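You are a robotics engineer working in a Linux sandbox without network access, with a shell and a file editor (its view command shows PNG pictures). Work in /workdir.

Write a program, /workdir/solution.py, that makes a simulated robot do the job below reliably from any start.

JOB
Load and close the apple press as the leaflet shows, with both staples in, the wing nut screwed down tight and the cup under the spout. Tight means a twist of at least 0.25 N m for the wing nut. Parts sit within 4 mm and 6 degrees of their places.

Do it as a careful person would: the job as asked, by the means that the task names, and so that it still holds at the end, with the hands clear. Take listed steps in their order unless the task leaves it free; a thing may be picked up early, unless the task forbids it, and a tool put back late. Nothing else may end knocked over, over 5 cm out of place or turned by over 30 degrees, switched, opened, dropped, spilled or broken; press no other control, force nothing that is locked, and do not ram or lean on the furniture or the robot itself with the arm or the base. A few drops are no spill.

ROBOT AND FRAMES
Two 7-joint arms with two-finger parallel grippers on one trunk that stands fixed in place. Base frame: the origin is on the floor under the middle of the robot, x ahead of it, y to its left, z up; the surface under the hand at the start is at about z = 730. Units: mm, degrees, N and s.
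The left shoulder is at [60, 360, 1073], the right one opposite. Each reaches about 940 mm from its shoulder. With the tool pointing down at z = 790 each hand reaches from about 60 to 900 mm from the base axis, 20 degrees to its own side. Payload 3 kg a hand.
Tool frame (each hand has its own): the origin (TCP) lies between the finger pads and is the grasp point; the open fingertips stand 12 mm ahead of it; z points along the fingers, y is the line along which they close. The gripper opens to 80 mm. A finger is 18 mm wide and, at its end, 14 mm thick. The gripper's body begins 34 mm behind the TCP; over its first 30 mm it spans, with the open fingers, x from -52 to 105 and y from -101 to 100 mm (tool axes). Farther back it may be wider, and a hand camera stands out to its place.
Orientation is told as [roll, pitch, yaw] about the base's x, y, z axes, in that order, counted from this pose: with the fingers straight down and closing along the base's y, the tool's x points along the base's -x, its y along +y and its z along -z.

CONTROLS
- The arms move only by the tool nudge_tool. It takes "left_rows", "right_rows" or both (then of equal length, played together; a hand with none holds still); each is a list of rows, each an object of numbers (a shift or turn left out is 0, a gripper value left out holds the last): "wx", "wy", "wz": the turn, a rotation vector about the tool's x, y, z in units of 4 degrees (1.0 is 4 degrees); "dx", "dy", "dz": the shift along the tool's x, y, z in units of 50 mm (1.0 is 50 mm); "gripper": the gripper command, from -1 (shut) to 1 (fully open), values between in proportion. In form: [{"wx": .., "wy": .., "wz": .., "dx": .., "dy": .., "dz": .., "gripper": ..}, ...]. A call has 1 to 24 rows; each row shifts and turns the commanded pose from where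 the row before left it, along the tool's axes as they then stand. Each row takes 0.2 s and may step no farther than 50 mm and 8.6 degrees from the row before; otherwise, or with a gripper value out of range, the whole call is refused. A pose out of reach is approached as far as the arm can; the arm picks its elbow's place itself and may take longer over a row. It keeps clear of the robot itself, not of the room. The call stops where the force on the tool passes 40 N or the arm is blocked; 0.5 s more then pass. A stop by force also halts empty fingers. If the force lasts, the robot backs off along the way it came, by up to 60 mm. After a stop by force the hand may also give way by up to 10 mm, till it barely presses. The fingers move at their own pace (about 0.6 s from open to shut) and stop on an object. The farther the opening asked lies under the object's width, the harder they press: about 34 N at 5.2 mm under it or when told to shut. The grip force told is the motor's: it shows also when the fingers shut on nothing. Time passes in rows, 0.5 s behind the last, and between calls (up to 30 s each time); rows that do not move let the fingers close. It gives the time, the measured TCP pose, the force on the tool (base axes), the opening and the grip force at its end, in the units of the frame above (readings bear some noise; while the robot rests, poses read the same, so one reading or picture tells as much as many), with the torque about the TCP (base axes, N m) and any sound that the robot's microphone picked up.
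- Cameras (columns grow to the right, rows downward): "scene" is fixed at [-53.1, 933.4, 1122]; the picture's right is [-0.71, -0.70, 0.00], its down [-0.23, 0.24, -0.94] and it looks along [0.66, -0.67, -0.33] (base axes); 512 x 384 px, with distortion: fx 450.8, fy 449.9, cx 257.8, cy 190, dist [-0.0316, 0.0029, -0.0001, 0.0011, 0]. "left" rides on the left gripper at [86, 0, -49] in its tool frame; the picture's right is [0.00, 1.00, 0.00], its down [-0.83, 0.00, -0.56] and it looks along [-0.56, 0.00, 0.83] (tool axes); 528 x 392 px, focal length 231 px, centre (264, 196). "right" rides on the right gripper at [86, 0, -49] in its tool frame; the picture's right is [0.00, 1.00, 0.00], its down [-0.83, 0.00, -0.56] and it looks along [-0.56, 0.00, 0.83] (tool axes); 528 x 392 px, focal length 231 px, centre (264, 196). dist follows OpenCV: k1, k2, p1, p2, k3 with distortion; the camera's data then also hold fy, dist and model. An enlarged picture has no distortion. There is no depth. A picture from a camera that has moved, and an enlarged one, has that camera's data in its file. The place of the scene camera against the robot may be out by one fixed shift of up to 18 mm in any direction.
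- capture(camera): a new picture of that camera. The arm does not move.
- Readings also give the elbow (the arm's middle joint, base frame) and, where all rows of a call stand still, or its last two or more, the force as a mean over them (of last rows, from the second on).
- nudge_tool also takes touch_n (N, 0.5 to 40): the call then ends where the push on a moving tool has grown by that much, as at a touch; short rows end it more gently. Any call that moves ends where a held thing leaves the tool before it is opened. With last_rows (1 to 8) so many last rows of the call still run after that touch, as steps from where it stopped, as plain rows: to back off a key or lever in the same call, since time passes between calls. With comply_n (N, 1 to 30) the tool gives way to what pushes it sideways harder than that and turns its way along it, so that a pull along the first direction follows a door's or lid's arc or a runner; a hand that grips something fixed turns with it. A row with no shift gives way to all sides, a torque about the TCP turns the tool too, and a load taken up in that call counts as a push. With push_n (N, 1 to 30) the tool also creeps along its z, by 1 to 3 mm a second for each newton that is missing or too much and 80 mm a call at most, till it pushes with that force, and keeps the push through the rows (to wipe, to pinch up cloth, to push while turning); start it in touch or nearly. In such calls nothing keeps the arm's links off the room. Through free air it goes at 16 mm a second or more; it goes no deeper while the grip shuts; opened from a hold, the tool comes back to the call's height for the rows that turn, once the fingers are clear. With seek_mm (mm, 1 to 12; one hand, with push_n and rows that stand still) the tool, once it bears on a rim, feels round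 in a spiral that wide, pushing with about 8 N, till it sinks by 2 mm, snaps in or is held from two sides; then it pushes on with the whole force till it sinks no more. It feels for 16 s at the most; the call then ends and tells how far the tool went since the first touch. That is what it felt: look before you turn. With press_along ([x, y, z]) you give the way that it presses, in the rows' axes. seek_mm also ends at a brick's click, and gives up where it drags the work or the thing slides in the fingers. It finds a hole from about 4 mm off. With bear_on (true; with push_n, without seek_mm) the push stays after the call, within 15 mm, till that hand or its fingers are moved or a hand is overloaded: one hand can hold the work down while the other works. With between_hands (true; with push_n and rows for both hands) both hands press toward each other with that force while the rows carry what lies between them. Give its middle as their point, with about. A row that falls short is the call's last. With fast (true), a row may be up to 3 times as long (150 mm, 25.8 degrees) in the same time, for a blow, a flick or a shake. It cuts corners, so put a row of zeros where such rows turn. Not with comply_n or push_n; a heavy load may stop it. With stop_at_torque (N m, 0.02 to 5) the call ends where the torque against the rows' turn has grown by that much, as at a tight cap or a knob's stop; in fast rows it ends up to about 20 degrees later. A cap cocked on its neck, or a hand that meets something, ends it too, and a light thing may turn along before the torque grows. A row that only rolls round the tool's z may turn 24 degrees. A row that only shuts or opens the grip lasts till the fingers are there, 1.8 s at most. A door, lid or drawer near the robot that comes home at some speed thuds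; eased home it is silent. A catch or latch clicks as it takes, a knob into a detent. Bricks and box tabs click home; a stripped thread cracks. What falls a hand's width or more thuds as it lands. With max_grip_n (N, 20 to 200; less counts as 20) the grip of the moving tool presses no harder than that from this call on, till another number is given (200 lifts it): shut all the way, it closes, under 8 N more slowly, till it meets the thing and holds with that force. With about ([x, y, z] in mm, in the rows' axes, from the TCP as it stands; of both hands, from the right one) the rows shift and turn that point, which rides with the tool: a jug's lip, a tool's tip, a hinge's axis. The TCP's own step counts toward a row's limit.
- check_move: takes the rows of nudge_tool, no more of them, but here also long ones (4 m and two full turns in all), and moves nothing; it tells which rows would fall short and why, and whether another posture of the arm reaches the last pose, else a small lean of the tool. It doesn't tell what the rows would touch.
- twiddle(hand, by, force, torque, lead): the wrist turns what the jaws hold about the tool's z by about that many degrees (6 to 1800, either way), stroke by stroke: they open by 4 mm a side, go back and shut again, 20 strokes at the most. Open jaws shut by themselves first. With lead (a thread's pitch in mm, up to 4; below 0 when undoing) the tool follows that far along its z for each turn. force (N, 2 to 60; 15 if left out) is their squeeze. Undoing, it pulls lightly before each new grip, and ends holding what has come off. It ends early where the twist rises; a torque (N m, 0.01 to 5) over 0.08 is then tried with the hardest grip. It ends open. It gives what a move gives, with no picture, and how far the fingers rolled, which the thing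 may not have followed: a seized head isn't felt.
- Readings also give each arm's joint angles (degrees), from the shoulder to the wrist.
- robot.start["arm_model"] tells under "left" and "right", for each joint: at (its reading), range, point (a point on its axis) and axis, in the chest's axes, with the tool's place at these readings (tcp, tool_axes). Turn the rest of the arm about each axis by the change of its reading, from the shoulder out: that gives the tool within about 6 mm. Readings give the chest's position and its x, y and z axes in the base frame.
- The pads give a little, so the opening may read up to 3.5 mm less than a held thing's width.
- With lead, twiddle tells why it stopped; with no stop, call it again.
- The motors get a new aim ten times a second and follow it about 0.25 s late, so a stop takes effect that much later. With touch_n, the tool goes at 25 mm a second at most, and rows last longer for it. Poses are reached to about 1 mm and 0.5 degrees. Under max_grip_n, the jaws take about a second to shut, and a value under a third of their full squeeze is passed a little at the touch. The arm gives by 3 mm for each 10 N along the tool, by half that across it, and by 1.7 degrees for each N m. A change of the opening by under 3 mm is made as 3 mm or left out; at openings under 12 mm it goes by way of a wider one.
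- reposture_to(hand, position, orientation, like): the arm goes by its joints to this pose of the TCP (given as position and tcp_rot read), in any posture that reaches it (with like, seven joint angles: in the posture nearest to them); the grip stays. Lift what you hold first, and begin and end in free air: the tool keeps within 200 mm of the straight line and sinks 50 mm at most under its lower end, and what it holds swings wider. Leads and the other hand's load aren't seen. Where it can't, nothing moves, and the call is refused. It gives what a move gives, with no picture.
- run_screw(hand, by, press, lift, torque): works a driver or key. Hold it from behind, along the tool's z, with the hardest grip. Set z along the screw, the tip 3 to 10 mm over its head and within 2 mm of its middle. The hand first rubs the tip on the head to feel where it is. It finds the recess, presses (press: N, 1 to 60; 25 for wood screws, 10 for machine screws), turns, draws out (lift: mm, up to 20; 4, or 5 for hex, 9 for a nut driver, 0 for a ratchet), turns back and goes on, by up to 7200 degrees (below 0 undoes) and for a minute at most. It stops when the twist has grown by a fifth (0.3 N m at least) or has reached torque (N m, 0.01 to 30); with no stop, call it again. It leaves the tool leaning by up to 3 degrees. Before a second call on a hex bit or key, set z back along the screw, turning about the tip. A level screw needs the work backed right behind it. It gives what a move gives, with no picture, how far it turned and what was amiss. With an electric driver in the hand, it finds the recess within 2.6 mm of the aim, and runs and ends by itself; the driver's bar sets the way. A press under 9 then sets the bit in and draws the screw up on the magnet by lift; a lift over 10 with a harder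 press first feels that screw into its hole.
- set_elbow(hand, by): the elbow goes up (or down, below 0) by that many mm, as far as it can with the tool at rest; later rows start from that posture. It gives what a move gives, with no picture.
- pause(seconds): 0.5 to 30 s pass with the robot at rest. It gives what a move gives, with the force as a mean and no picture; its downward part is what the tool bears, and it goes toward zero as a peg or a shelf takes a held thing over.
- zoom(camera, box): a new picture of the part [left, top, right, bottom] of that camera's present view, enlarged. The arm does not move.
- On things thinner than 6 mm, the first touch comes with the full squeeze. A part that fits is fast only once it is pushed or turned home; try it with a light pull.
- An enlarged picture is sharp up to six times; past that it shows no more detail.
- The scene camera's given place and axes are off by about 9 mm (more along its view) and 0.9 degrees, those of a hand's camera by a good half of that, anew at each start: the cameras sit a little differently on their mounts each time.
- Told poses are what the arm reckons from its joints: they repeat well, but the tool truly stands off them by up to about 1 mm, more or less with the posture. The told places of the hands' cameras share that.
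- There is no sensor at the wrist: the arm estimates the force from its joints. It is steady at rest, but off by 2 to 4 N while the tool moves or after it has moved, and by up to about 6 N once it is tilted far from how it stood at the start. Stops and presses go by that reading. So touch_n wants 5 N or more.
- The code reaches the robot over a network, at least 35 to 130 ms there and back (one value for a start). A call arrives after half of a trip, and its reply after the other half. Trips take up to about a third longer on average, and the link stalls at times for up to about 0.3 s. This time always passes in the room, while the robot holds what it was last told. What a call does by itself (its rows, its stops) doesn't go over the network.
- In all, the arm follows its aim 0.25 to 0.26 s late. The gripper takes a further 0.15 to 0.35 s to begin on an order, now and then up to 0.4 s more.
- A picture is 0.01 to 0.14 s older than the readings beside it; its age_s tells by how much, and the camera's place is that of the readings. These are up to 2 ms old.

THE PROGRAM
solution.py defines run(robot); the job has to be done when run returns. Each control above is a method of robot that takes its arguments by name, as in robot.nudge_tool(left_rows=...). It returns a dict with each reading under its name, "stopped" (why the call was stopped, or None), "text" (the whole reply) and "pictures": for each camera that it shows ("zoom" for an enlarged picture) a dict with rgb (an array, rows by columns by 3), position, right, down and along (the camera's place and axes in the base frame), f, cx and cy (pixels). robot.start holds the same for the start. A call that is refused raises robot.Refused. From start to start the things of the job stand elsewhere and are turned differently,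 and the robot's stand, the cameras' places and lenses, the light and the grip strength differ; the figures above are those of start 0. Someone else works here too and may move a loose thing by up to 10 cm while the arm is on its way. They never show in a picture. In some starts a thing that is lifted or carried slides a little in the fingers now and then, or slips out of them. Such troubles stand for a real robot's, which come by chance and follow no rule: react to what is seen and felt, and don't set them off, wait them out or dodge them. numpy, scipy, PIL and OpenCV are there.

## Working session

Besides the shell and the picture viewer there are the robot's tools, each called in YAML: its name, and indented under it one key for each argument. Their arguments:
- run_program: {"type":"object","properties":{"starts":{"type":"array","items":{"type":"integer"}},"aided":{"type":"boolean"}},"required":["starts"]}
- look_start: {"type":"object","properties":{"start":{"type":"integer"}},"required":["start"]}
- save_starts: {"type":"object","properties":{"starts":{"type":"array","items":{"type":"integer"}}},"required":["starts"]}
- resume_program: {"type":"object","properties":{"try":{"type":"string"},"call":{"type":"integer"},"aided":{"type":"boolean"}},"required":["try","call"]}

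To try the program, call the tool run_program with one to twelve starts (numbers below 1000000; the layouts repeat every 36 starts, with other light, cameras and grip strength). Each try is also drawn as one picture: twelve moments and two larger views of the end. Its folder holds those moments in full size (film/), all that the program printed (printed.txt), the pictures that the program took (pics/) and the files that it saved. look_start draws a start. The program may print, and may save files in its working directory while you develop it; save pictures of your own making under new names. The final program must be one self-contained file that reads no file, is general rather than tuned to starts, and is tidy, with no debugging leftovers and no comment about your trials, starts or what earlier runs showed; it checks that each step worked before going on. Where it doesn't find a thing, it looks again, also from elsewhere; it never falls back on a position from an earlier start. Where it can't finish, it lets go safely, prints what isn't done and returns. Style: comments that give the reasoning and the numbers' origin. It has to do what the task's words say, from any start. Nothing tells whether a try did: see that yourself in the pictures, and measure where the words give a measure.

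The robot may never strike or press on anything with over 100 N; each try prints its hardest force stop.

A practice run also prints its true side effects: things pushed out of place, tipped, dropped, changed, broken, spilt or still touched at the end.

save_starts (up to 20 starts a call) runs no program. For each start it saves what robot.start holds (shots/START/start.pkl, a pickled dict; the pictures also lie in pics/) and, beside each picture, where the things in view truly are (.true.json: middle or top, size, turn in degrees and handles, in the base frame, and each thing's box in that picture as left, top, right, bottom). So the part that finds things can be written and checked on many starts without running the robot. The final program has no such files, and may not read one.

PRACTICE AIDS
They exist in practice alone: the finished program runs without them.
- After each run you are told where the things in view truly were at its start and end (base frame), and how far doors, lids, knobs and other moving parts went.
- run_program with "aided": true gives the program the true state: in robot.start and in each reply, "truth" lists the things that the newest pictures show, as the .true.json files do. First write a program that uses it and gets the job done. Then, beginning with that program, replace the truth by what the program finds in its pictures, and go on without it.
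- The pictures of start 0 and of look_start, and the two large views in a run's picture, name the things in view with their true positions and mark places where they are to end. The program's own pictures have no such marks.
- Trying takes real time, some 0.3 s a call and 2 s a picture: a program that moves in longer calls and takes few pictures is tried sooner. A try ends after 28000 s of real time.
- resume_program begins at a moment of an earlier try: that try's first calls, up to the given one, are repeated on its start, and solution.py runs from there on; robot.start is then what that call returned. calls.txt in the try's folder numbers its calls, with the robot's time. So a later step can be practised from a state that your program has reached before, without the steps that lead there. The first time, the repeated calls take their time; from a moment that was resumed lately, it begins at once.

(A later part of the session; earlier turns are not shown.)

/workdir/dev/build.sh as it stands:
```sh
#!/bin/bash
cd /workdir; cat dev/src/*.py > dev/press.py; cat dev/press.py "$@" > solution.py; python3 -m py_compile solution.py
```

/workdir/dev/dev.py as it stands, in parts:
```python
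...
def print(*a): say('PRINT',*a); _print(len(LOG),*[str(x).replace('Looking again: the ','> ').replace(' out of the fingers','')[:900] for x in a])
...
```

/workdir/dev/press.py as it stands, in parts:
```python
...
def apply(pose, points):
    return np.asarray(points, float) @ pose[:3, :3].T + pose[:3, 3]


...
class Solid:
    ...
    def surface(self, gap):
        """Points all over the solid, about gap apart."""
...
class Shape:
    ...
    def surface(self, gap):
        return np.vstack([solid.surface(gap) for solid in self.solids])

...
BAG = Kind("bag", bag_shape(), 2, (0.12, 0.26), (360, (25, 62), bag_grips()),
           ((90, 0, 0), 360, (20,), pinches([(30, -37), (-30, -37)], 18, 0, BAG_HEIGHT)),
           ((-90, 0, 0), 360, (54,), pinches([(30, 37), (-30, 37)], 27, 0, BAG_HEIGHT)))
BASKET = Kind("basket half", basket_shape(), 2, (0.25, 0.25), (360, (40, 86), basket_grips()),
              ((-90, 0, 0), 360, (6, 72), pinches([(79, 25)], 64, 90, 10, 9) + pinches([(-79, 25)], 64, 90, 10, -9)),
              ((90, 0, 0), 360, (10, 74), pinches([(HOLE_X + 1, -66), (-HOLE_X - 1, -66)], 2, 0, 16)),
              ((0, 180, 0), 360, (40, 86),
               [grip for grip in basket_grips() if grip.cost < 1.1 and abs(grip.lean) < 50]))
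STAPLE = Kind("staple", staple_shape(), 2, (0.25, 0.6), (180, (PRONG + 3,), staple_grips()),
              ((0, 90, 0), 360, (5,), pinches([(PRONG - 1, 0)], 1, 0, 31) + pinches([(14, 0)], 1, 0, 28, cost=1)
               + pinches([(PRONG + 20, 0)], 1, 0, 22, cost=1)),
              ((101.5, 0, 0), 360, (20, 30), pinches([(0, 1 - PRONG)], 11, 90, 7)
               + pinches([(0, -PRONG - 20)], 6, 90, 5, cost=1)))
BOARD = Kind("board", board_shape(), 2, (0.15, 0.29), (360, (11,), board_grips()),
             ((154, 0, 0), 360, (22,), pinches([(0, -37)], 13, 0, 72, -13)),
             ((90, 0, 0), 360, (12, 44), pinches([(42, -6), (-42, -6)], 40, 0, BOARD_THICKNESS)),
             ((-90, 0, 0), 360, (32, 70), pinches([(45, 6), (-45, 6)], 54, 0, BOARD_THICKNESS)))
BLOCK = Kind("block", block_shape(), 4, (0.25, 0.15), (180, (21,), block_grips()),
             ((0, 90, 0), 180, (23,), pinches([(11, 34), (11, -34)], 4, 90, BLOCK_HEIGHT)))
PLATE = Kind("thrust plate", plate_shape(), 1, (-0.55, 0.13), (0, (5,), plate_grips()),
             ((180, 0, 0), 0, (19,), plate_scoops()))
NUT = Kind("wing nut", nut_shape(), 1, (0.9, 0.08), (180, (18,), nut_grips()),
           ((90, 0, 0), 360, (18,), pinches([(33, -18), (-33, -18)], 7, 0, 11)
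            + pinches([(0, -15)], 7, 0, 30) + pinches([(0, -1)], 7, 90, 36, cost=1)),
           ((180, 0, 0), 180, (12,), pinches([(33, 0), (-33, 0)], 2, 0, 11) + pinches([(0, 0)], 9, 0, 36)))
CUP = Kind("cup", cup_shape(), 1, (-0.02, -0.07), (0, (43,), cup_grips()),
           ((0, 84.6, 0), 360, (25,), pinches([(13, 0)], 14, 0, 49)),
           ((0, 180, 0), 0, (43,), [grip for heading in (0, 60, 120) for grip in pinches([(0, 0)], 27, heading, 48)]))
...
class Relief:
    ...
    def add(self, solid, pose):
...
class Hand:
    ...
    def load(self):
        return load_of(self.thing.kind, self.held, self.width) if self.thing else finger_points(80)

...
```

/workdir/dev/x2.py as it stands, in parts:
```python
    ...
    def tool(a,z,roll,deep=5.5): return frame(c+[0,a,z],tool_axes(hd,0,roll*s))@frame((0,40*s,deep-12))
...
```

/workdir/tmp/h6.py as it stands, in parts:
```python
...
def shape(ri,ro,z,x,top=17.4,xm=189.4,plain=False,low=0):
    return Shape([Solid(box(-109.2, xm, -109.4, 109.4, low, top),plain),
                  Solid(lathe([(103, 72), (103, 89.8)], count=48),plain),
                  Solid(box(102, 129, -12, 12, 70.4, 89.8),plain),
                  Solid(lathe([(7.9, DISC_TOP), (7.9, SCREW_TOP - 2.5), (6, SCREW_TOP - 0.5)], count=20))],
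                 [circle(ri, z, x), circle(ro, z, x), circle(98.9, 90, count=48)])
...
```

```bash
cd /workdir; cat dev/dev.py dev/cfg6.py tmp/n307.py tmp/rv.py; ls runs/051*
```

```text
# ======================================================= DEV ONLY
import pickle, traceback, time
KN={'press stand':(STAND,(40,0)),'basket half':(BASKET,(0,44)),'pomace bag':(BAG,(0,43.5)),'press board':(BOARD,(0,37.7)),'basket staple':(STAPLE,(0,0)),'press block':(BLOCK,(0,0)),'thrust plate':(PLATE,(0,0)),'juice cup':(CUP,(0,0)),'wing nut':(NUT,(0,0))}
LOG=[]; NOTES=[]; LINES=[]; MARKS=[]
DROPS={}   # kind name -> list of (height, shift, tilt) used on successive takes of upright parts
SHIFTS={}  # kind name -> list of (x, y, releases without the check for strays) used on successive placings
def f1(v,n=1): return np.round(np.array(v,float),n).tolist()
def say(*a): LINES.append(' '.join(map(str,(len(LOG),)+a)))
_print=print
def print(*a): say('PRINT',*a); _print(len(LOG),*[str(x).replace('Looking again: the ','> ').replace(' out of the fingers','')[:900] for x in a])
class LogLink(Link):
    truth=None
    def call(self,tool,**a):
        r=super().call(tool,**a); d=dict(r)
        if d.get('pictures'):
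            d['pictures']={k:{**v,'rgb':cv2.imencode('.jpg',v['rgb'],[1,97,cv2.IMWRITE_JPEG_SAMPLING_FACTOR,cv2.IMWRITE_JPEG_SAMPLING_FACTOR_444])[1]} for k,v in d['pictures'].items()} if tool=='capture' else {}
        LOG.append((tool,a,d))
        if tool=='capture': self.truth=r.get('truth')
        if r.get('stopped') and 'by as much as was asked' not in r['stopped']: say('      stopped:',r['stopped'][:130])
        if tool=='check_move' and 'every row is in reach' not in r['text']: say('      check:',r['text'][:300])
        if tool=='reposture_to': say('      reposture',a['hand'],'LOADED' if JOB[0].hands[a['hand']].thing else '')
        for line in r['text'].split('\n'):
            if 'sound' in line.lower() or 'heard' in line.lower(): say('      ',line)
        return r
JOB=[None]
def terr(thing):
    tr=JOB[0].hands['left'].link.truth or []
    c=[t for t in tr if t['name'] in KN and KN[t['name']][0] is thing.kind]
    if not c: return ''
    m=apply(thing.pose,(*KN[c[0]['name']][1],thing.kind.shape.middle[2])); t=min(c,key=lambda t:norm(t['centre']-m))
    return f"err {f1(m-t['centre'])} {round(wrap(yaw_of(thing.pose)-t['yaw'],thing.kind.upright.period or 1e-9),1)} tilt {round(tilt_of(thing.pose),1)}/{t['tilt']}"
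_locate=locate
def locate(views,things,scene,spreads,pivot=None,starts=None,least=25,margin=0.04):
    thing=things[0]; p=thing.pose; m=thing.middle(); r=_locate(views,things,scene,spreads,pivot,starts,least,margin); tag='held' if spreads is IN_HAND else 'loc'
    if pivot is not None or thing.kind in (RING,JOB[0].kind) or (r is not None and r<0.5):
        say('    ',tag,thing.kind.name,r and round(r,2),support(views,things,scene)[1],'by',f1(thing.middle()-m),round(apart(p,thing.pose)[1],1),terr(thing))
    return r
_look=Hand.look
def look(self):
    v=_look(self); NOTES.append((len(LOG),self.name,self.pose,self.width,self.camera.pose.copy(),self.camera.tint,[(t.kind.name,t.pose.copy(),bool(t.place)) for t in JOB[0].things])); v.note=len(NOTES)-1; return v
Hand.look=look
_lower=Hand.lower
def lower(self,pose,fall=0.0):
    r=_lower(self,pose,fall); say('     lower',r,f1(self.pose[:3,3]-self.tool_for(pose)[:3,3]),'w',self.width,'F',f1(self.reading('wrist_force')))
    if not r: print('high',self.thing.kind.name)
    return r
Hand.lower=lower
_grasp=Hand.grasp
def grasp(self,thing,grip):
    off=apart(self.pose,thing.pose@grip.tool)[0]; _grasp(self,thing,grip); say('     grasp',self.name,'w',self.width,'of',round(grip.width,1),'off',round(off,1),'F',f1(self.reading('wrist_force')))
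Hand.grasp=grasp
_find=Finder.find
def find(self,seats=(),fallen=False):
    t=time.time(); r=_find(self,seats,fallen)
    MARKS.append((len(LOG),[v.note for v in self.views],self.kind.name,[(t.kind.name,t.pose.copy(),bool(t.place)) for t in self.known],JOB[0].table,self.window,list(seats),fallen))
    if fallen or len(r)<self.kind.count: say('   find',self.kind.name,round(time.time()-t),'s',[(round(self.merit(t),2),t.kind.rests.index(t.rest),f1(t.middle(),0),terr(t)) for t in r])
    return r
Finder.find=find
class DevJob(Job):
    kind=None
    def transfer(self,plan):
        g=plan.grip; self.kind=plan.thing.kind; go=plan.goal
        say('==',self.kind.name,'rest',self.kind.rests.index(g.rest),plan.hand,'lean',g.lean,'roll',g.roll,'skew',round(g.skew),'cost',round(plan.cost,1),'place' if go.place else f'MEET z{go.at()[2,3]-TABLE:.0f} lean {go.grip.lean} {"place" if go.onward else "TABLE"}' if isinstance(go,Meeting) else f'DRAG {f1((go.at()-plan.thing.pose)[:2,3],0)}' if isinstance(go,Drag) else 'TABLE',f1(plan.thing.middle(),0),'grip',f1(g.tool[:3,3],0),'t',self.hands['left'].link.readings['time_s'])
        self.plan=plan
        if go.place and SHIFTS.get(self.kind.name) and (s:=SHIFTS[self.kind.name].pop(0)):
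            own=go.own; go.own=own@frame((s[0],s[1],0))
            try: super().transfer(plan)
            except Trouble as t:
                if 'off its place' not in str(t): raise
            plan.thing.place,plan.thing.pose=go.place,self.stand.pose@own; self.blind=s[2]; print('SHIFTED',self.kind.name); return
        try: return super().transfer(plan)
        finally: self.kind=None
    def take(self,hand,thing,grip):
        super().take(hand,thing,grip); plan=self.plan
        drops=DROPS.get(plan.thing.kind.name)
        if drops and plan.grip.rest is plan.thing.kind.upright:
            d=drops.pop(0)
            if d:
                rng=np.random.default_rng(int(abs(hand.pose[0,3])*10)); height,share,tilt=d[:3]
                way=plan.path[2:-2]; k=int(share*(len(way)-1)); tool=shifted(way[k] if share else hand.pose,z=height)
                if share: hand.move(*way[:k+1],step=30.)
                hand.move(tool)
                for _ in range(30):
                    a=rng.uniform(0,6.28) if len(d)<4 else np.radians(yaw_of(hand.thing.pose)+d[3]+rng.normal(0,_)); t=frame(tool[:3,3],rot([tilt*np.cos(a),tilt*np.sin(a),0])@tool[:3,:3])
                    if not tilt or (self.relief(hand).clearance([t,between(tool,t,.5)],np.vstack([HOUSING_POINTS,hand.load()]),6).min()>8 and hand.reaches([t]) and np.isfinite(hand.arm.follow(hand.joints,[[between(tool,t,k/4) for k in range(5)]],self.relief(hand))[1]).all()): hand.move(t); break
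                thing=hand.thing; hand.let_go(35); hand.jaws(0); hand.play([{}]*3)
                raise Lost(thing,'was DROPPED')
    blind=0
    def strays(self,views,limit):
        if self.blind>0: self.blind-=len(views)==2; return {}
        return super().strays(views,limit)
    def pin(self,hand,goal,view,aside):
        r=super().pin(hand,goal,view,aside); say('     pin',r,[terr(b) for b in self.all_of(BASKET)])
        if not r: print('pin miss')
        return r
    def misfit(self,thing,place):
        r=super().misfit(thing,place)
        if r<4: say('     misfit',thing.kind.name,round(r,2))
        return r
    def stroke(self,hand):
        r=super().stroke(hand); say('     stroke',r,f1(apply(inv(self.stand.pose),hand.pose[:3,3])),'w',hand.width,'F',f1(hand.reading('wrist_force')),'T',hand.reading('wrist_torque')[2]); return r
    def survey(self):
        say('survey'); super().survey(); say('missing',[k.name for k in self.missing()])
    def look_around(self,trouble):
        say('look around',trouble.thing.kind.name,f1(trouble.thing.middle(),0)); super().look_around(trouble); say('missing',[k.name for k in self.missing()])
_run,_Job,_Link=run,Job,Link
def traced(action):
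    def wrapped(self):
        try: action(self)
        except Trouble: raise
        except Exception: print(traceback.format_exc()[-900:]); raise
    return wrapped
DevJob.work,DevJob.leave=traced(Job.work),traced(Job.leave)
def run(robot):
    global Job,Link
    JOB[0]=job=DevJob(LogLink(robot)); Job,Link=(lambda link:job),(lambda robot:None)
    try: _run(robot)
    finally:
        open('dev.txt','w').write('\n'.join(LINES)+'\n'); pickle.dump((LOG,NOTES,robot.start['arm_model'],MARKS),open('log.pkl','wb'))
_r=np.random.default_rng()
DROPS.update({k:[(0,float(_r.uniform(0.1,1)),0) if _r.random()<p else None for _ in range(n)] for k,n,p in (('bag',2,.4),('basket half',2,.4),('staple',2,.6),('board',2,.5),('block',4,.4),('thrust plate',1,.6),('wing nut',1,.6),('cup',1,.6))})
import sys,pickle,time; sys.path.insert(0,'/workdir/dev')
from press import *
LOG,NOTES,model,MARKS=pickle.load(open('/workdir/runs/045_start307/log.pkl','rb'))
KINDS={k.name:k for k in SEARCH_ORDER}
note=[n for n in NOTES if n[0]>895][0]
th=[]
for name,pose,placed in note[6]:
    t=Thing(KINDS[name],pose); t.place=placed or None; th.append(t)
table=MARKS[-1][4]
rd={}
for _,_,d in LOG[:5]: rd.update(d)
rd['arm_model']=model
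pl=Planner({h:Arm(rd,h) for h in HANDS})
stand=[t for t in th if t.kind is STAND][0]; nut=[t for t in th if t.kind is NUT][0]
if __name__=='__main__':
    for t in th:
        if not t.place: print(t.kind.name,np.round(t.middle()),round(yaw_of(t.pose)),t.kind.rests.index(t.rest),round(t.rest.tilt(t.pose),1))
    place=leaflet_steps()[7][0]; goals=[Goal(p,place,stand) for p in place.poses()]
    direct=pl.gives(goals,NUT.upright.choices,Relief(besides(th,nut))); print('direct',len(direct))
    (takes,)=pl.takes([nut.pose],nut.rest.choices,Relief(th)); print('takes',len(takes))
    for (h,g),v in sorted(takes.items(),key=lambda kv:kv[1][1])[:12]: print(h,g.width,g.lean,g.roll,g.skew,g.exact,np.round(v,1))
    fits=[g for g in {g:0 for _,g in nut.rest.choices} if pl.opening(nut.pose,g,Relief(th))]; print('fits',len(fits),[(g.width,g.lean,g.roll,g.skew) for g in fits][:30])
    rel=Relief(besides(th,nut)); m=pl.meetings(nut,direct,rel); print('meet',len(m),[(h,g.width,g.lean) for h,g in m])
    print(len(pl.drags(nut,rel,Relief(th),table)))
import sys,json,glob; sys.path.insert(0,'/workdir/dev')
from press import *
class Run:
    def __init__(s,run):
        s.R=f'/workdir/runs/{run}/pics/'; s.cams={'left':Camera(),'right':Camera()}
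        s.ns=[int(f.split('/')[-1].split('_')[0]) for f in sorted(glob.glob(s.R+'*.png'),key=lambda f:int(f.split('/')[-1].split('_')[0])) if not f.split('/')[-1].startswith('000')]
        first=[s.view(n) for n in s.ns[:10]]
        for k,c in s.cams.items():
            own=[v for v in first if v.camera is c]; calibrate(own,c); c.tint=table_tint(own)
        s.table=table_outline(first); s.first=first
    def view(s,n,opening=80):
        f=glob.glob(s.R+f'{n:03d}_*.png')[0]; p=json.load(open(f[:-4]+'.json')); name=f[:-4].split('_')[-1]
        p['rgb']=cv2.imread(f)[...,::-1].copy()
        axes=np.array([p['right'],p['down'],p['along']]).T
        told=frame(p['position'],Rotation.from_matrix(axes).as_matrix())
        v=View(p,s.cams[name],told@inv(CAMERA),opening); v.rgb=p['rgb']; v.n=n; return v
def crop(v,point,half=40,scale=5,things=()):
    u=np.int32(v.project(np.array(point,float))); im=np.uint8(np.clip(v.rgb[...,::-1]*1.5,0,255))
    im=cv2.copyMakeBorder(im,*[400]*4,cv2.BORDER_CONSTANT); u=np.clip(u,-300,[800,700])
    c=cv2.resize(im[u[1]+400-half:u[1]+400+half,u[0]+400-half:u[0]+400+half],None,fx=scale,fy=scale,interpolation=cv2.INTER_CUBIC)
    for t in things:
        for p in v.trace(t,[])[1]: cv2.circle(c,tuple(int(x) for x in (p-u+half+.5)*scale),1,(0,255,0),-1)
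    cv2.putText(c,str(v.n),(3,14),0,0.5,(0,255,255),1); return c
def sheet(ims,cols):
    while len(ims)%cols: ims.append(np.zeros_like(ims[0]))
    cv2.imwrite('/workdir/tmp/a.png',np.vstack([np.hstack(ims[i:i+cols]) for i in range(0,len(ims),cols)]))
class H:
    def __init__(s,c): s.camera=c
def job_of(r):
    j=Job.__new__(Job); j.hands={k:H(c) for k,c in r.cams.items()}; j.steps=leaflet_steps(); j.things=[]; j.table=None
    j.first_sight(r.first); return j
runs/051_start301:
calls.txt
dev.txt
film
film.png
log.pkl
pics
printed.txt
solution.py

runs/051_start302:
calls.txt
dev.txt
film
film.png
log.pkl
pics
printed.txt
solution.py

runs/051_start304:
calls.txt
dev.txt
film
film.png
log.pkl
pics
printed.txt
solution.py

runs/051_start305:
calls.txt
dev.txt
film
film.png
log.pkl
pics
printed.txt
solution.py

runs/051_start306:
calls.txt
dev.txt
film
film.png
log.pkl
pics
printed.txt
solution.py

runs/051_start308:
calls.txt
dev.txt
film
film.png
log.pkl
pics
printed.txt
solution.py

runs/051_start309:
calls.txt
dev.txt
film
film.png
log.pkl
pics
printed.txt
solution.py

runs/051_start311:
calls.txt
dev.txt
film
film.png
log.pkl
pics
printed.txt
solution.py

runs/051_start312:
calls.txt
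dev.txt
film
film.png
log.pkl
pics
printed.txt
solution.py

runs/051_start313:
calls.txt
dev.txt
film
film.png
log.pkl
pics
printed.txt
solution.py
```

```bash
cd /workdir; ./dev/build.sh; cmp solution.py dev/solution_v10.py && echo clean; grep -n "board" runs/051_start308/dev.txt | head -80
```

```text
clean
201:499 == board rest 0 left lean 0 roll 0.0 skew 0 cost 0.9 place [593.0, -106.0, 744.0] grip [0.0, 41.0, 26.0] t 888.3
202:508      loc board 0.8 347 by [1.1, 0.6, 0.0] 0.1 err [0.2, -0.3, -0.4] -0.5 tilt 0.0/0
203:508      loc board 0.88 172 by [1.9, 0.2, 0.0] 0.2 err [1.3, -0.5, -0.4] -0.2 tilt 0.0/0
205:514      loc board 0.72 458 by [0.2, -0.6, 0.0] 0.1 err [0.4, -0.8, -0.4] -0.7 tilt 0.0/0
207:517      held board 0.76 418 by [0.8, 0.0, 0.3] 0.7 err [-0.1, -0.7, -0.2] -0.4 tilt 0.6/0
208:523 PRINT Looking again: the board was DROPPED.
209:526 look around board [558.0, -75.0, 848.0]
216:544    find board 38 s [(np.float64(1.13), 0, [540.0, -70.0, 756.0], 'err [-1.5, -0.5, -1.3] -0.7 tilt 15.3/15')]
218:544 == board rest 0 right lean 0 roll 0.0 skew 0 cost 1.1 place [742.0, -136.0, 744.0] grip [0.0, 41.0, 26.0] t 962.6
219:550      loc board 0.79 367 by [-0.4, -0.2, 0.0] 0.3 err [-0.6, -0.7, -0.4] 0.0 tilt 0.0/0
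220:550      loc board None 0 by [0.0, -0.0, 0.0] 0.0 err [-1.5, -0.5, -0.6] -0.7 tilt 15.3/15
222:556      loc board 0.75 485 by [0.4, 0.3, 0.0] 0.0 err [-0.2, -0.5, -0.4] -0.0 tilt 0.0/0
224:559      held board 0.77 448 by [0.3, -0.3, 0.2] 0.7 err [-0.5, 0.1, 0.0] -0.2 tilt 0.7/0
226:566 PRINT Looking again: the board was DROPPED.
227:569 look around board [498.0, 139.0, 1006.0]
233:584    find board 81 s [(np.float64(1.14), 1, [558.0, 176.0, 761.0], 'err [0.3, -0.6, -0.7] -0.5 tilt 153.0/153')]
235:584 == board rest 0 left lean 20 roll 0.0 skew 0 cost 1.1 place [540.0, -71.0, 756.0] grip [0.0, 41.0, 28.0] t 1057.8
236:594      loc board 0.79 308 by [0.4, 0.6, -0.4] 0.3 err [-0.8, -0.8, -1.2] -0.7 tilt 14.9/15
237:594      loc board 0.79 307 by [-0.0, -0.0, -0.1] 0.1 err [-0.8, -0.8, -1.3] -0.7 tilt 14.7/15
238:594      loc board None 0 by [0.0, 0.0, 0.0] 0.0 err [0.3, -0.6, -0.7] -0.5 tilt 153.0/153
240:598      loc board 0.84 434 by [-0.2, 0.1, 0.1] 0.2 err [-1.0, -0.7, -1.1] -0.6 tilt 14.7/15
242:601      held board 0.86 394 by [-0.4, 0.1, -0.0] 0.1 err [-0.2, -0.6, -1.1] -0.6 tilt 15.1/15
243:608      held board 0.68 394 by [-0.5, -0.2, -0.0] 0.7 err [0.2, -0.3, -1.0] -0.5 tilt 0.7/0
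245:610      held board 0.69 359 by [-0.1, -0.1, 0.3] 0.2 err [0.2, 0.1, -0.3] 0.0 tilt 0.3/0
249:620      loc board 0.71 558 by [-0.5, 0.3, -0.0] 0.2 err [-0.5, 0.4, -0.4] -0.5 tilt 0.0/0
250:620      loc board 0.73 556 by [0.1, -0.2, -0.5] 0.3 err [-0.4, 0.2, -0.9] -0.5 tilt 0.3/0
251:620      misfit board 0.15
254:620      loc board 0.71 558 by [-0.0, 0.0, 0.0] 0.0 err [-0.5, 0.4, -0.4] -0.5 tilt 0.0/0
255:620      loc board 0.73 556 by [0.1, -0.2, -0.5] 0.3 err [-0.4, 0.2, -0.9] -0.5 tilt 0.3/0
256:620      misfit board 0.16
257:620 == board rest 1 left lean -20 roll 0.0 skew 0 cost 7.9 DRAG [6.0, 100.0] [558.0, 176.0, 761.0] grip [-0.0, 54.0, -18.0] t 1142.6
258:627      loc board 0.92 188 by [-0.2, 1.1, 0.4] 0.1 err [0.1, 0.5, -0.4] -0.9 tilt 152.9/153
259:627      loc board 0.91 188 by [0.1, 0.2, 0.2] 0.6 err [0.2, 0.7, -0.1] 1.3 tilt 153.2/153
261:633      loc board 0.88 302 by [0.2, 0.5, 0.6] 0.4 err [0.3, 1.0, 0.2] 0.0 tilt 153.3/153
262:636 PRINT Looking again: the board has been moved to where a grip fits.
263:639 look around board [564.0, 276.0, 761.0]
267:658      misfit board 0.23
268:658    find board 53 s [(np.float64(1.22), 1, [573.0, 245.0, 745.0], 'err [-0.2, 0.1, 0.1] 37.6 tilt 171.3/171')]
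270:658 == board rest 1 left lean 20 roll 0.0 skew 0 cost 8.8 DRAG [-1.0, 100.0] [573.0, 245.0, 745.0] grip [2.0, 42.0, -17.0] t 1205.6
271:665      loc board 0.89 174 by [0.6, -0.7, -0.3] 0.1 err [0.5, -0.5, -0.1] 37.8 tilt 171.3/171
272:665      loc board 0.9 174 by [0.1, -0.0, -0.4] 0.3 err [0.6, -0.5, -0.5] 39.6 tilt 171.6/171
274:671      loc board 0.9 244 by [1.3, 1.3, -0.4] 1.9 err [0.8, -0.2, -0.5] 33.5 tilt 170.0/169
275:674 PRINT Looking again: the board has been moved to where a grip fits.
276:677 look around board [571.0, 345.0, 745.0]
280:695      misfit board 0.15
281:695    find board 51 s [(np.float64(1.17), 1, [579.0, 350.0, 744.0], 'err [0.3, 0.6, -0.2] 0.4 tilt 154.0/153')]
283:695 == board rest 1 left lean 20 roll 0 skew 0 cost 5.6 MEET z338 lean 0 place [579.0, 350.0, 744.0] grip [0.0, 41.0, 0.0] t 1288.7
284:701      loc board 0.8 221 by [0.1, -0.9, 0.0] 0.0 err [0.3, -0.3, -0.2] 0.4 tilt 154.0/153
285:701      loc board 0.85 226 by [0.1, 0.0, 0.5] 1.6 err [0.4, -0.3, 0.2] -0.6 tilt 152.4/153
287:707      loc board 0.72 249 by [-0.0, 0.0, -0.0] 0.0 err [0.3, -0.3, -0.2] 0.4 tilt 154.0/153
288:708 PRINT Looking again: the jaws shut to 63 mm on the board, not 72.
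289:711 look around board [579.0, 350.0, 744.0]
293:726      misfit board 0.16
295:726 == board rest 1 left lean 0 roll 0 skew 0 cost 5.6 MEET z344 lean 0 place [580.0, 353.0, 744.0] grip [0.0, 40.0, 2.0] t 1366.2
296:732      loc board 0.79 240 by [0.1, -0.8, 0.0] 0.0 err [0.7, 0.5, -0.2] -0.3 tilt 154.0/153
297:732      loc board 0.87 239 by [0.1, 0.1, 0.1] 1.3 err [0.8, 0.6, -0.1] -0.4 tilt 152.7/153
299:738      loc board 0.66 296 by [-0.1, 0.2, 0.0] 0.0 err [0.7, 0.6, -0.2] -0.3 tilt 154.0/153
300:739 PRINT Looking again: the jaws shut to 62 mm on the board, not 72.
301:742 look around board [581.0, 352.0, 744.0]
305:757      misfit board 0.15
307:757 == board rest 1 left lean -20 roll 0 skew 0 cost 5.9 MEET z285 lean 0 place [582.0, 355.0, 744.0] grip [0.0, 41.0, 0.0] t 1416.7
308:763      loc board 0.78 244 by [-0.0, -0.4, 0.0] 0.1 err [0.2, -0.3, -0.2] -0.2 tilt 154.0/153
309:763      loc board 0.85 243 by [-0.1, 0.2, 0.6] 1.1 err [0.1, -0.1, 0.4] -0.7 tilt 152.9/153
311:769      loc board 0.59 291 by [0.2, 0.2, -0.0] 0.0 err [0.4, -0.1, -0.2] -0.2 tilt 154.0/153
312:770 PRINT Looking again: the jaws shut to 63 mm on the board, not 72.
313:773 look around board [582.0, 355.0, 744.0]
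317:788      misfit board 0.15
319:788 == board rest 1 left lean 20 roll 0 skew 0 cost 5.6 MEET z338 lean 0 place [586.0, 357.0, 744.0] grip [0.0, 41.0, 0.0] t 1467.1
320:794      loc board 0.79 222 by [-0.0, -0.8, 0.0] 0.1 err [0.2, -0.8, -0.2] 0.3 tilt 154.0/153
321:794      loc board 0.86 227 by [0.1, 0.1, 0.2] 1.7 err [0.3, -0.6, -0.0] 0.5 tilt 152.3/153
323:800      loc board 0.69 248 by [-0.3, 0.1, -0.0] 0.0 err [-0.1, -0.7, -0.2] 0.3 tilt 154.0/153
324:801 PRINT Looking again: the jaws shut to 62 mm on the board, not 72.
325:804 look around board [586.0, 356.0, 744.0]
329:819      misfit board 0.15
331:819 == board rest 1 left lean 0 roll 0 skew 0 cost 5.6 MEET z344 lean 0 place [587.0, 359.0, 744.0] grip [0.0, 40.0, 2.0] t 1517.7
332:825      loc board 0.81 240 by [-0.0, -0.7, 0.0] 0.0 err [0.2, -0.1, -0.2] 0.1 tilt 154.0/153
333:825      loc board 0.88 240 by [0.1, 0.2, 0.1] 1.4 err [0.3, 0.1, -0.1] 0.6 tilt 152.7/153
335:831      loc board 0.69 290 by [0.2, 0.0, -0.0] 0.0 err [0.3, -0.1, -0.2] 0.2 tilt 154.0/153
336:832 PRINT Looking again: the jaws shut to 62 mm on the board, not 72.
337:835 look around board [587.0, 359.0, 744.0]
```

```bash
cd /workdir; grep -n "board" runs/051_start312/dev.txt | head -80; cat tmp/mo.py
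```

```text
209:497 == board rest 0 left lean 0 roll 0.0 skew 0 cost 0.8 place [699.0, -24.0, 744.0] grip [0.0, 41.0, 26.0] t 873.1
210:506      loc board 0.76 369 by [0.1, -0.5, 0.0] 0.0 err [0.0, -0.1, -0.4] 0.4 tilt 0.0/0
211:506      loc board 0.78 188 by [0.3, -0.2, 0.0] 0.3 err [0.7, 0.4, -0.4] 0.6 tilt 0.0/0
213:509      loc board 0.75 494 by [0.2, 0.2, 0.0] 0.0 err [0.2, 0.1, -0.4] 0.4 tilt 0.0/0
215:512      held board 0.68 456 by [0.4, -0.1, -0.2] 0.2 err [1.0, 0.0, -0.7] 0.3 tilt 0.1/0
216:520      held board 0.59 456 by [0.2, -0.0, -0.1] 0.5 err [0.3, -0.3, -0.5] 0.4 tilt 0.6/0
218:522      held board 0.78 342 by [0.1, -0.1, -0.1] 0.4 err [0.7, -1.1, -1.2] 0.4 tilt 0.3/0
222:531      loc board 0.74 601 by [-0.9, 0.4, 0.0] 0.1 err [0.4, -0.6, -0.4] 0.2 tilt 0.0/0
223:531      loc board 0.77 597 by [0.4, -0.0, -0.3] 1.2 err [0.8, -0.6, -0.7] -0.1 tilt 1.2/0
224:531      misfit board 0.27
225:531      loc board 0.74 599 by [-0.2, -0.0, -0.0] 0.0 err [0.2, -0.6, -0.4] 0.2 tilt 0.0/0
226:531      loc board 0.76 601 by [0.9, 0.3, 0.2] 1.4 err [1.1, -0.3, -0.2] 0.2 tilt 1.4/0
227:531      misfit board 0.34
230:531 == board rest 0 right lean 20 roll 0.0 skew 0 cost 3.9 TABLE [808.0, -72.0, 744.0] grip [0.0, 41.0, 28.0] t 921.8
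231:540      loc board 0.74 275 by [-0.3, -0.8, 0.0] 0.1 err [0.4, -0.4, -0.4] 0.5 tilt 0.0/0
233:544      loc board 0.65 371 by [0.5, -0.1, 0.0] 0.1 err [0.8, -0.5, -0.4] 0.6 tilt 0.0/0
235:547      held board 0.67 333 by [-0.0, -0.1, -0.6] 0.3 err [0.1, -0.8, -1.2] 0.6 tilt 0.3/0
237:553 PRINT Looking again: the board was DROPPED.
238:556 look around board [555.0, 136.0, 939.0]
241:570      misfit board 0.16
244:570    find board 65 s [(np.float64(1.17), 1, [644.0, -19.0, 745.0], 'err [1.1, -0.0, -2.4] 172.0 tilt 172.0/172')]
246:570 == board rest 1 right lean 0 roll 0 skew 0 cost 3.8 MEET z248 lean 35 place [644.0, -19.0, 746.0] grip [0.0, 40.0, 2.0] t 991.2
247:576      loc board 0.9 228 by [0.3, 0.7, -0.4] 0.3 err [1.5, 0.7, -1.2] 174.1 tilt 172.3/172
248:576      loc board 0.91 228 by [0.0, -0.0, -0.2] 0.2 err [1.5, 0.6, -1.4] 175.9 tilt 172.4/172
250:582      loc board 0.8 297 by [0.1, 0.2, 0.4] 0.2 err [1.5, 0.9, -0.8] 174.6 tilt 172.4/172
251:583 PRINT Looking again: the jaws shut to 62 mm on the board, not 72.
252:586 look around board [645.0, -18.0, 746.0]
254:601      misfit board 0.39
258:601 == board rest 1 right lean 0 roll 0 skew 0 cost 3.9 MEET z261 lean 35 place [643.0, -20.0, 746.0] grip [0.0, 40.0, 2.0] t 1073.9
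259:606      loc board 0.87 246 by [0.0, -0.0, 0.1] 0.2 err [0.3, -0.7, -0.8] 175.9 tilt 172.6/172
260:606      loc board 0.87 247 by [0.0, 0.0, 0.1] 0.1 err [0.3, -0.7, -0.7] 175.9 tilt 172.7/172
262:609      loc board 0.71 302 by [-0.4, -0.2, 0.3] 0.6 err [-0.1, -0.8, -0.5] 171.4 tilt 172.2/172
263:610 PRINT Looking again: the jaws shut to 62 mm on the board, not 72.
264:613 look around board [643.0, -20.0, 746.0]
266:627      misfit board 0.32
270:627 == board rest 1 right lean 0 roll 0 skew 0 cost 3.8 MEET z248 lean 35 place [642.0, -23.0, 746.0] grip [0.0, 40.0, 2.0] t 1118.0
271:633      loc board 0.9 229 by [0.8, 0.2, -0.4] 0.2 err [1.2, 0.1, -1.3] 177.0 tilt 172.3/172
272:633      loc board 0.9 229 by [0.0, -0.0, -0.1] 0.2 err [1.2, 0.1, -1.4] 179.5 tilt 172.4/172
274:639      loc board 0.81 300 by [0.1, 0.1, 0.3] 0.2 err [1.2, 0.2, -1.0] 175.1 tilt 172.4/172
275:640 PRINT Looking again: the jaws shut to 62 mm on the board, not 72.
276:643 look around board [643.0, -23.0, 746.0]
278:658      misfit board 0.34
282:658 == board rest 1 right lean 0 roll 0 skew 0 cost 3.9 MEET z261 lean 35 place [642.0, -25.0, 746.0] grip [0.0, 40.0, 2.0] t 1172.5
283:663      loc board 0.87 254 by [-0.2, -0.1, 0.0] 0.2 err [1.0, 0.1, -0.8] 174.5 tilt 172.5/172
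284:663      loc board 0.87 254 by [0.0, 0.0, 0.0] 0.1 err [1.0, 0.1, -0.8] 174.3 tilt 172.6/172
286:666      loc board 0.7 298 by [-0.0, -0.1, 0.7] 0.5 err [0.9, -0.0, -0.1] 172.7 tilt 172.2/172
287:667 PRINT Looking again: the jaws shut to 62 mm on the board, not 72.
288:670 look around board [642.0, -25.0, 746.0]
290:684      misfit board 0.42
294:684 == board rest 1 right lean 20 roll 0 skew 0 cost 5.2 MEET z144 lean 35 place [642.0, -27.0, 746.0] grip [0.0, 41.0, 0.0] t 1216.0
295:690      loc board 0.82 213 by [0.7, 0.6, -0.6] 0.2 err [1.2, -0.0, -1.3] 177.2 tilt 172.5/172
296:690      loc board 0.82 212 by [-0.1, -0.0, -0.3] 0.4 err [1.1, -0.1, -1.5] 176.6 tilt 172.8/172
298:696      loc board 0.85 236 by [0.1, -0.3, 0.7] 0.2 err [1.3, -0.3, -0.6] 178.5 tilt 172.5/172
299:697 PRINT Looking again: the jaws shut to 63 mm on the board, not 72.
300:700 look around board [642.0, -27.0, 746.0]
302:715      misfit board 0.39
306:715 == board rest 1 right lean 20 roll 0 skew 0 cost 5.2 MEET z253 lean 35 place [641.0, -27.0, 746.0] grip [0.0, 41.0, 0.0] t 1271.5
307:720      loc board 0.85 228 by [-0.3, -0.1, -0.3] 0.2 err [0.6, 0.1, -1.2] -178.7 tilt 172.3/172
308:720      loc board 0.86 214 by [-0.0, -0.1, -0.3] 0.5 err [0.5, 0.0, -1.4] -172.3 tilt 172.1/172
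310:726      loc board 0.83 260 by [-0.5, 0.1, 0.2] 0.5 err [0.1, 0.2, -0.9] 176.1 tilt 172.6/172
312:729      held board 0.62 219 by [-0.1, 0.7, -0.5] 0.7 err [0.3, -1.5, -1.5] 173.5 tilt 171.8/172
313:733      held board 0.55 219 by [0.4, -0.6, -0.6] 0.6 err [-0.2, 0.8, -1.9] 48.7 tilt 89.3/89
314:739      held board 0.58 218 by [0.0, -0.2, 0.0] 0.1 err [-0.7, 0.7, -1.3] 48.5 tilt 89.2/89
315:741      loc board 0.8 193 by [0.8, -1.0, 0.9] 0.7 err [0.9, -0.2, -0.6] 48.1 tilt 89.3/89
316:743      loc board 0.85 269 by [0.9, -1.1, 0.8] 0.9 err [0.8, -0.4, -0.7] 49.2 tilt 88.8/89
318:756      held board 0.74 406 by [0.1, -0.0, 0.1] 0.3 err [0.9, -0.3, -0.5] 49.3 tilt 88.8/89
319:763      held board 0.8 408 by [0.6, -0.9, 0.2] 0.8 err [-0.4, -0.3, -0.9] 0.5 tilt 0.8/1
321:765      held board 0.84 364 by [0.0, 0.8, 0.4] 0.3 err [-0.6, 0.1, -0.2] 0.2 tilt 0.4/0
325:775      loc board 0.84 544 by [0.1, 0.3, -0.0] 0.0 err [-0.9, 0.1, -0.4] 0.2 tilt 0.0/0
326:775      loc board 0.86 541 by [-0.1, 0.1, -0.4] 0.2 err [-0.9, 0.2, -0.8] 0.1 tilt 0.2/0
327:775      misfit board 0.28
328:775      loc board 0.82 598 by [0.1, -0.0, -0.0] 0.1 err [0.0, -0.5, -0.4] -0.0 tilt 0.0/0
329:775      loc board 0.83 597 by [-0.1, -0.1, -0.4] 0.4 err [-0.1, -0.6, -0.8] 0.0 tilt 0.4/0
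330:775      misfit board 0.25
333:775      loc board 0.84 544 by [0.0, 0.0, 0.0] 0.0 err [-0.9, 0.1, -0.4] 0.1 tilt 0.0/0
334:775      loc board 0.86 541 by [-0.1, 0.0, -0.4] 0.2 err [-0.9, 0.2, -0.8] 0.1 tilt 0.2/0
335:775      misfit board 0.28
354:812      misfit board 0.48
358:812      misfit board 0.35
370:848      misfit board 0.25
import sys,cv2,glob,numpy as np
# usage: mo.py run cols scale idx...
run=glob.glob(f'/workdir/runs/{sys.argv[1]}*')[0];cols=int(sys.argv[2]);sc=float(sys.argv[3])
idx=[]
for a in sys.argv[4:]:
    if '-' in a: x,y=a.split('-');idx+=range(int(x),int(y)+1)
    else: idx.append(int(a))
ims=[]
for i in idx:
    for f in sorted(glob.glob(f'{run}/pics/{i:03d}_*.png')):
        im=cv2.resize(cv2.imread(f),(int(528*sc),int(392*sc)),interpolation=cv2.INTER_CUBIC)
        cv2.putText(im,f.split('/')[-1][:-4],(3,14),0,0.5,(0,255,255),1);ims.append(im)
while len(ims)%cols: ims.append(np.zeros_like(ims[0]))
cv2.imwrite('/workdir/tmp/a.png',np.vstack([np.hstack(ims[i:i+cols]) for i in range(0,len(ims),cols)]))
```

```bash
cd /workdir; export OMP_NUM_THREADS=1 OPENBLAS_NUM_THREADS=1; cat > tmp/g1.py <<'E'
import sys; sys.path.insert(0,'/workdir/dev')
from press import *
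np.set_printoptions(precision=2,suppress=True)
# for each rest and exact grip: the width that the pads would shut to (points of the part within the pad's patch)
for kind in (BAG,BASKET,STAPLE,BOARD,BLOCK,PLATE,NUT,CUP):
    pts=kind.shape.surface(1.0)
    for k,rest in enumerate(kind.rests):
        seen=set()
        for h,g in rest.choices:
            if h!='left' or not g.exact: continue
            l=apply(inv(g.tool),pts)
            m=(abs(l[:,0])<8.6)&(l[:,2]>-6)&(l[:,2]<9.6)&(abs(l[:,1])<45)
            w=(l[m,1].min(),l[m,1].max()) if m.any() else (0,0)
            key=(round(w[1]-w[0]),round(abs(w[0]+w[1])/2),round(g.width))
            if key not in seen:
                seen.add(key)
                if abs(key[0]-key[2])>2 or key[1]>2: print(kind.name,k,'lean',g.lean,'w',np.round(w,1),'told',round(g.width,1),'y axis',g.tool[:3,1],'at',g.tool[:3,3])
E
python3 tmp/g1.py
```

```text
wing nut 1 lean 40 w [-7.5  7.9] told 11 y axis [-0. -0.  1.] at [33.    3.98 18.  ]
wing nut 1 lean 40 w [-43.6  43.6] told 36 y axis [-1.  0. -0.] at [0.   3.98 1.  ]
wing nut 2 lean 40 w [-7.8  7.8] told 11 y axis [-0.  1.  0.] at [33.   -0.   13.02]
```

```bash
cd /workdir; ls runs/051_start312/pics | sed -n 60,140p | tr '\n' ' '; grep -n "^ *58[0-4]\|^ *72[5-9]" runs/051_start312/calls.txt | cut -c1-200
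```

```text
104_left.png 1053_left.json 1053_left.png 1059_left.json 1059_left.png 1062_left.json 1062_left.png 1069_left.json 1069_left.png 1071_left.json 1071_left.png 1078_left.json 1078_left.png 1080_left.json 1080_left.png 1089_right.json 1089_right.png 1095_right.json 1095_right.png 1098_right.json 1098_right.png 1102_right.json 1102_right.png 1109_right.json 1109_right.png 110_left.json 110_left.png 1111_right.json 1111_right.png 1120_left.json 1120_left.png 1124_left.json 1124_left.png 1127_left.json 1127_left.png 1134_left.json 1134_left.png 1136_left.json 1136_left.png 1147_left.json 1147_left.png 114_left.json 114_left.png 1158_left.json 1158_left.png 1169_left.json 1169_left.png 1180_left.json 1180_left.png 1189_left.json 1189_left.png 1200_left.json 1200_left.png 1212_left.json 1212_left.png 1223_left.json 1223_left.png 1234_left.json 1234_left.png 1245_left.json 1245_left.png 1253_left.json 1253_left.png 1264_left.json 1264_left.png 1286_left.json 1286_left.png 1292_left.json 1292_left.png 1295_left.json 1295_left.png 130_left.json 130_left.png 1310_left.json 1310_left.png 1313_left.json 1313_left.png 1318_left.json 1318_left.png 1324_left.json 1324_left.png 580:580 1034.5 s nudge_tool
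581:581 1035.2 s nudge_tool
582:582 1035.3 s capture
583:583 1037.0 s nudge_tool
584:584 1038.2 s nudge_tool
725:725 1285.2 s nudge_tool
726:726 1285.2 s capture
727:727 1287.2 s nudge_tool
728:728 1288.5 s nudge_tool
729:729 1288.6 s capture
```

```bash
cd /workdir; export OMP_NUM_THREADS=1 OPENBLAS_NUM_THREADS=1; cat > tmp/lp.py <<'E'
# usage: lp.py RUN cols scale calls...   pictures from the log by call number
import sys,pickle,cv2,numpy as np
LOG=pickle.load(open(f'/workdir/runs/{sys.argv[1]}/log.pkl','rb'))[0]; cols=int(sys.argv[2]); sc=float(sys.argv[3]); ims=[]
idx=[]
for a in sys.argv[4:]:
    if '-' in a: x,y=a.split('-');idx+=range(int(x),int(y)+1)
    else: idx.append(int(a))
for i in idx:
    t,a,d=LOG[i-1]
    if t!='capture': continue
    for k,p in d['pictures'].items():
        im=cv2.imdecode(p['rgb'],1)[...,::-1]; im=cv2.resize(np.uint8(np.clip(im*1.25,0,255)),None,fx=sc,fy=sc,interpolation=cv2.INTER_CUBIC)
        cv2.putText(im,f'{i} {k}',(3,14),0,0.5,(0,255,255),1); ims.append(im)
while len(ims)%cols: ims.append(np.zeros_like(ims[0]))
cv2.imwrite('/workdir/tmp/a.png',np.vstack([np.hstack(ims[i:i+cols]) for i in range(0,len(ims),cols)]))
E
python3 tmp/lp.py 051_start312 2 1.4 582 729 741 743; python3 - <<'E'
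import pickle
LOG=pickle.load(open('/workdir/runs/051_start312/log.pkl','rb'))[0]
for i in list(range(578,586))+list(range(724,734)):
    t,a,d=LOG[i]; print(i+1,t,d.get('right_grip_width'),d.get('right_grip_force'),d.get('right_position'),d.get('right_tcp_rot'),d.get('right_wrist_force'))
E
```

```text
579 nudge_tool 79.8 0.0 [646.4, -16.5, 757.8] [-12.5, 7.6, -11.9] [-1.6, -0.4, 1.3]
580 nudge_tool 79.8 0.1 [646.3, -16.3, 756.6] [-12.5, 7.7, -11.9] [-0.3, -0.3, 1.8]
581 nudge_tool 79.8 0.0 [646.4, -16.3, 756.8] [-12.5, 7.6, -11.9] [-0.3, -0.4, 1.8]
582 capture None None None None None
583 nudge_tool 62.4 22.0 [646.4, -16.3, 756.7] [-12.5, 7.6, -11.9] [-0.4, -0.5, 1.8]
584 nudge_tool 70.2 0.1 [646.4, -16.3, 756.8] [-12.5, 7.6, -11.9] [-0.2, -0.3, 1.8]
585 nudge_tool 70.2 0.0 [647.0, -16.2, 817.4] [-12.5, 7.6, -11.9] [-1.0, -0.3, -0.4]
586 nudge_tool 70.2 0.0 [468.0, -124.8, 1088.6] [-12.5, 7.7, -11.9] [-1.1, 4.2, 0.3]
725 nudge_tool 79.8 0.0 [642.9, -24.8, 759.6] [13.5, 11.6, 171.1] [-2.6, 0.1, -0.6]
726 capture None None None None None
727 nudge_tool 70.5 21.8 [642.9, -25.3, 759.1] [13.5, 11.6, 171.1] [-1.9, 0.0, -0.9]
728 nudge_tool 70.5 22.3 [642.7, -25.6, 799.2] [13.5, 11.6, 171.1] [0.1, 0.5, -0.3]
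729 capture None None None None None
730 check_move None None None None None
731 nudge_tool 70.5 22.1 [553.4, -207.1, 1043.8] [-41.7, -36.2, 163.7] [-2.8, -4.0, -1.6]
732 nudge_tool 70.5 22.0 [536.0, -243.4, 1092.1] [-58.1, -42.5, 170.0] [-3.6, -0.2, -1.5]
733 capture None None None None None
734 check_move None None None None None
```

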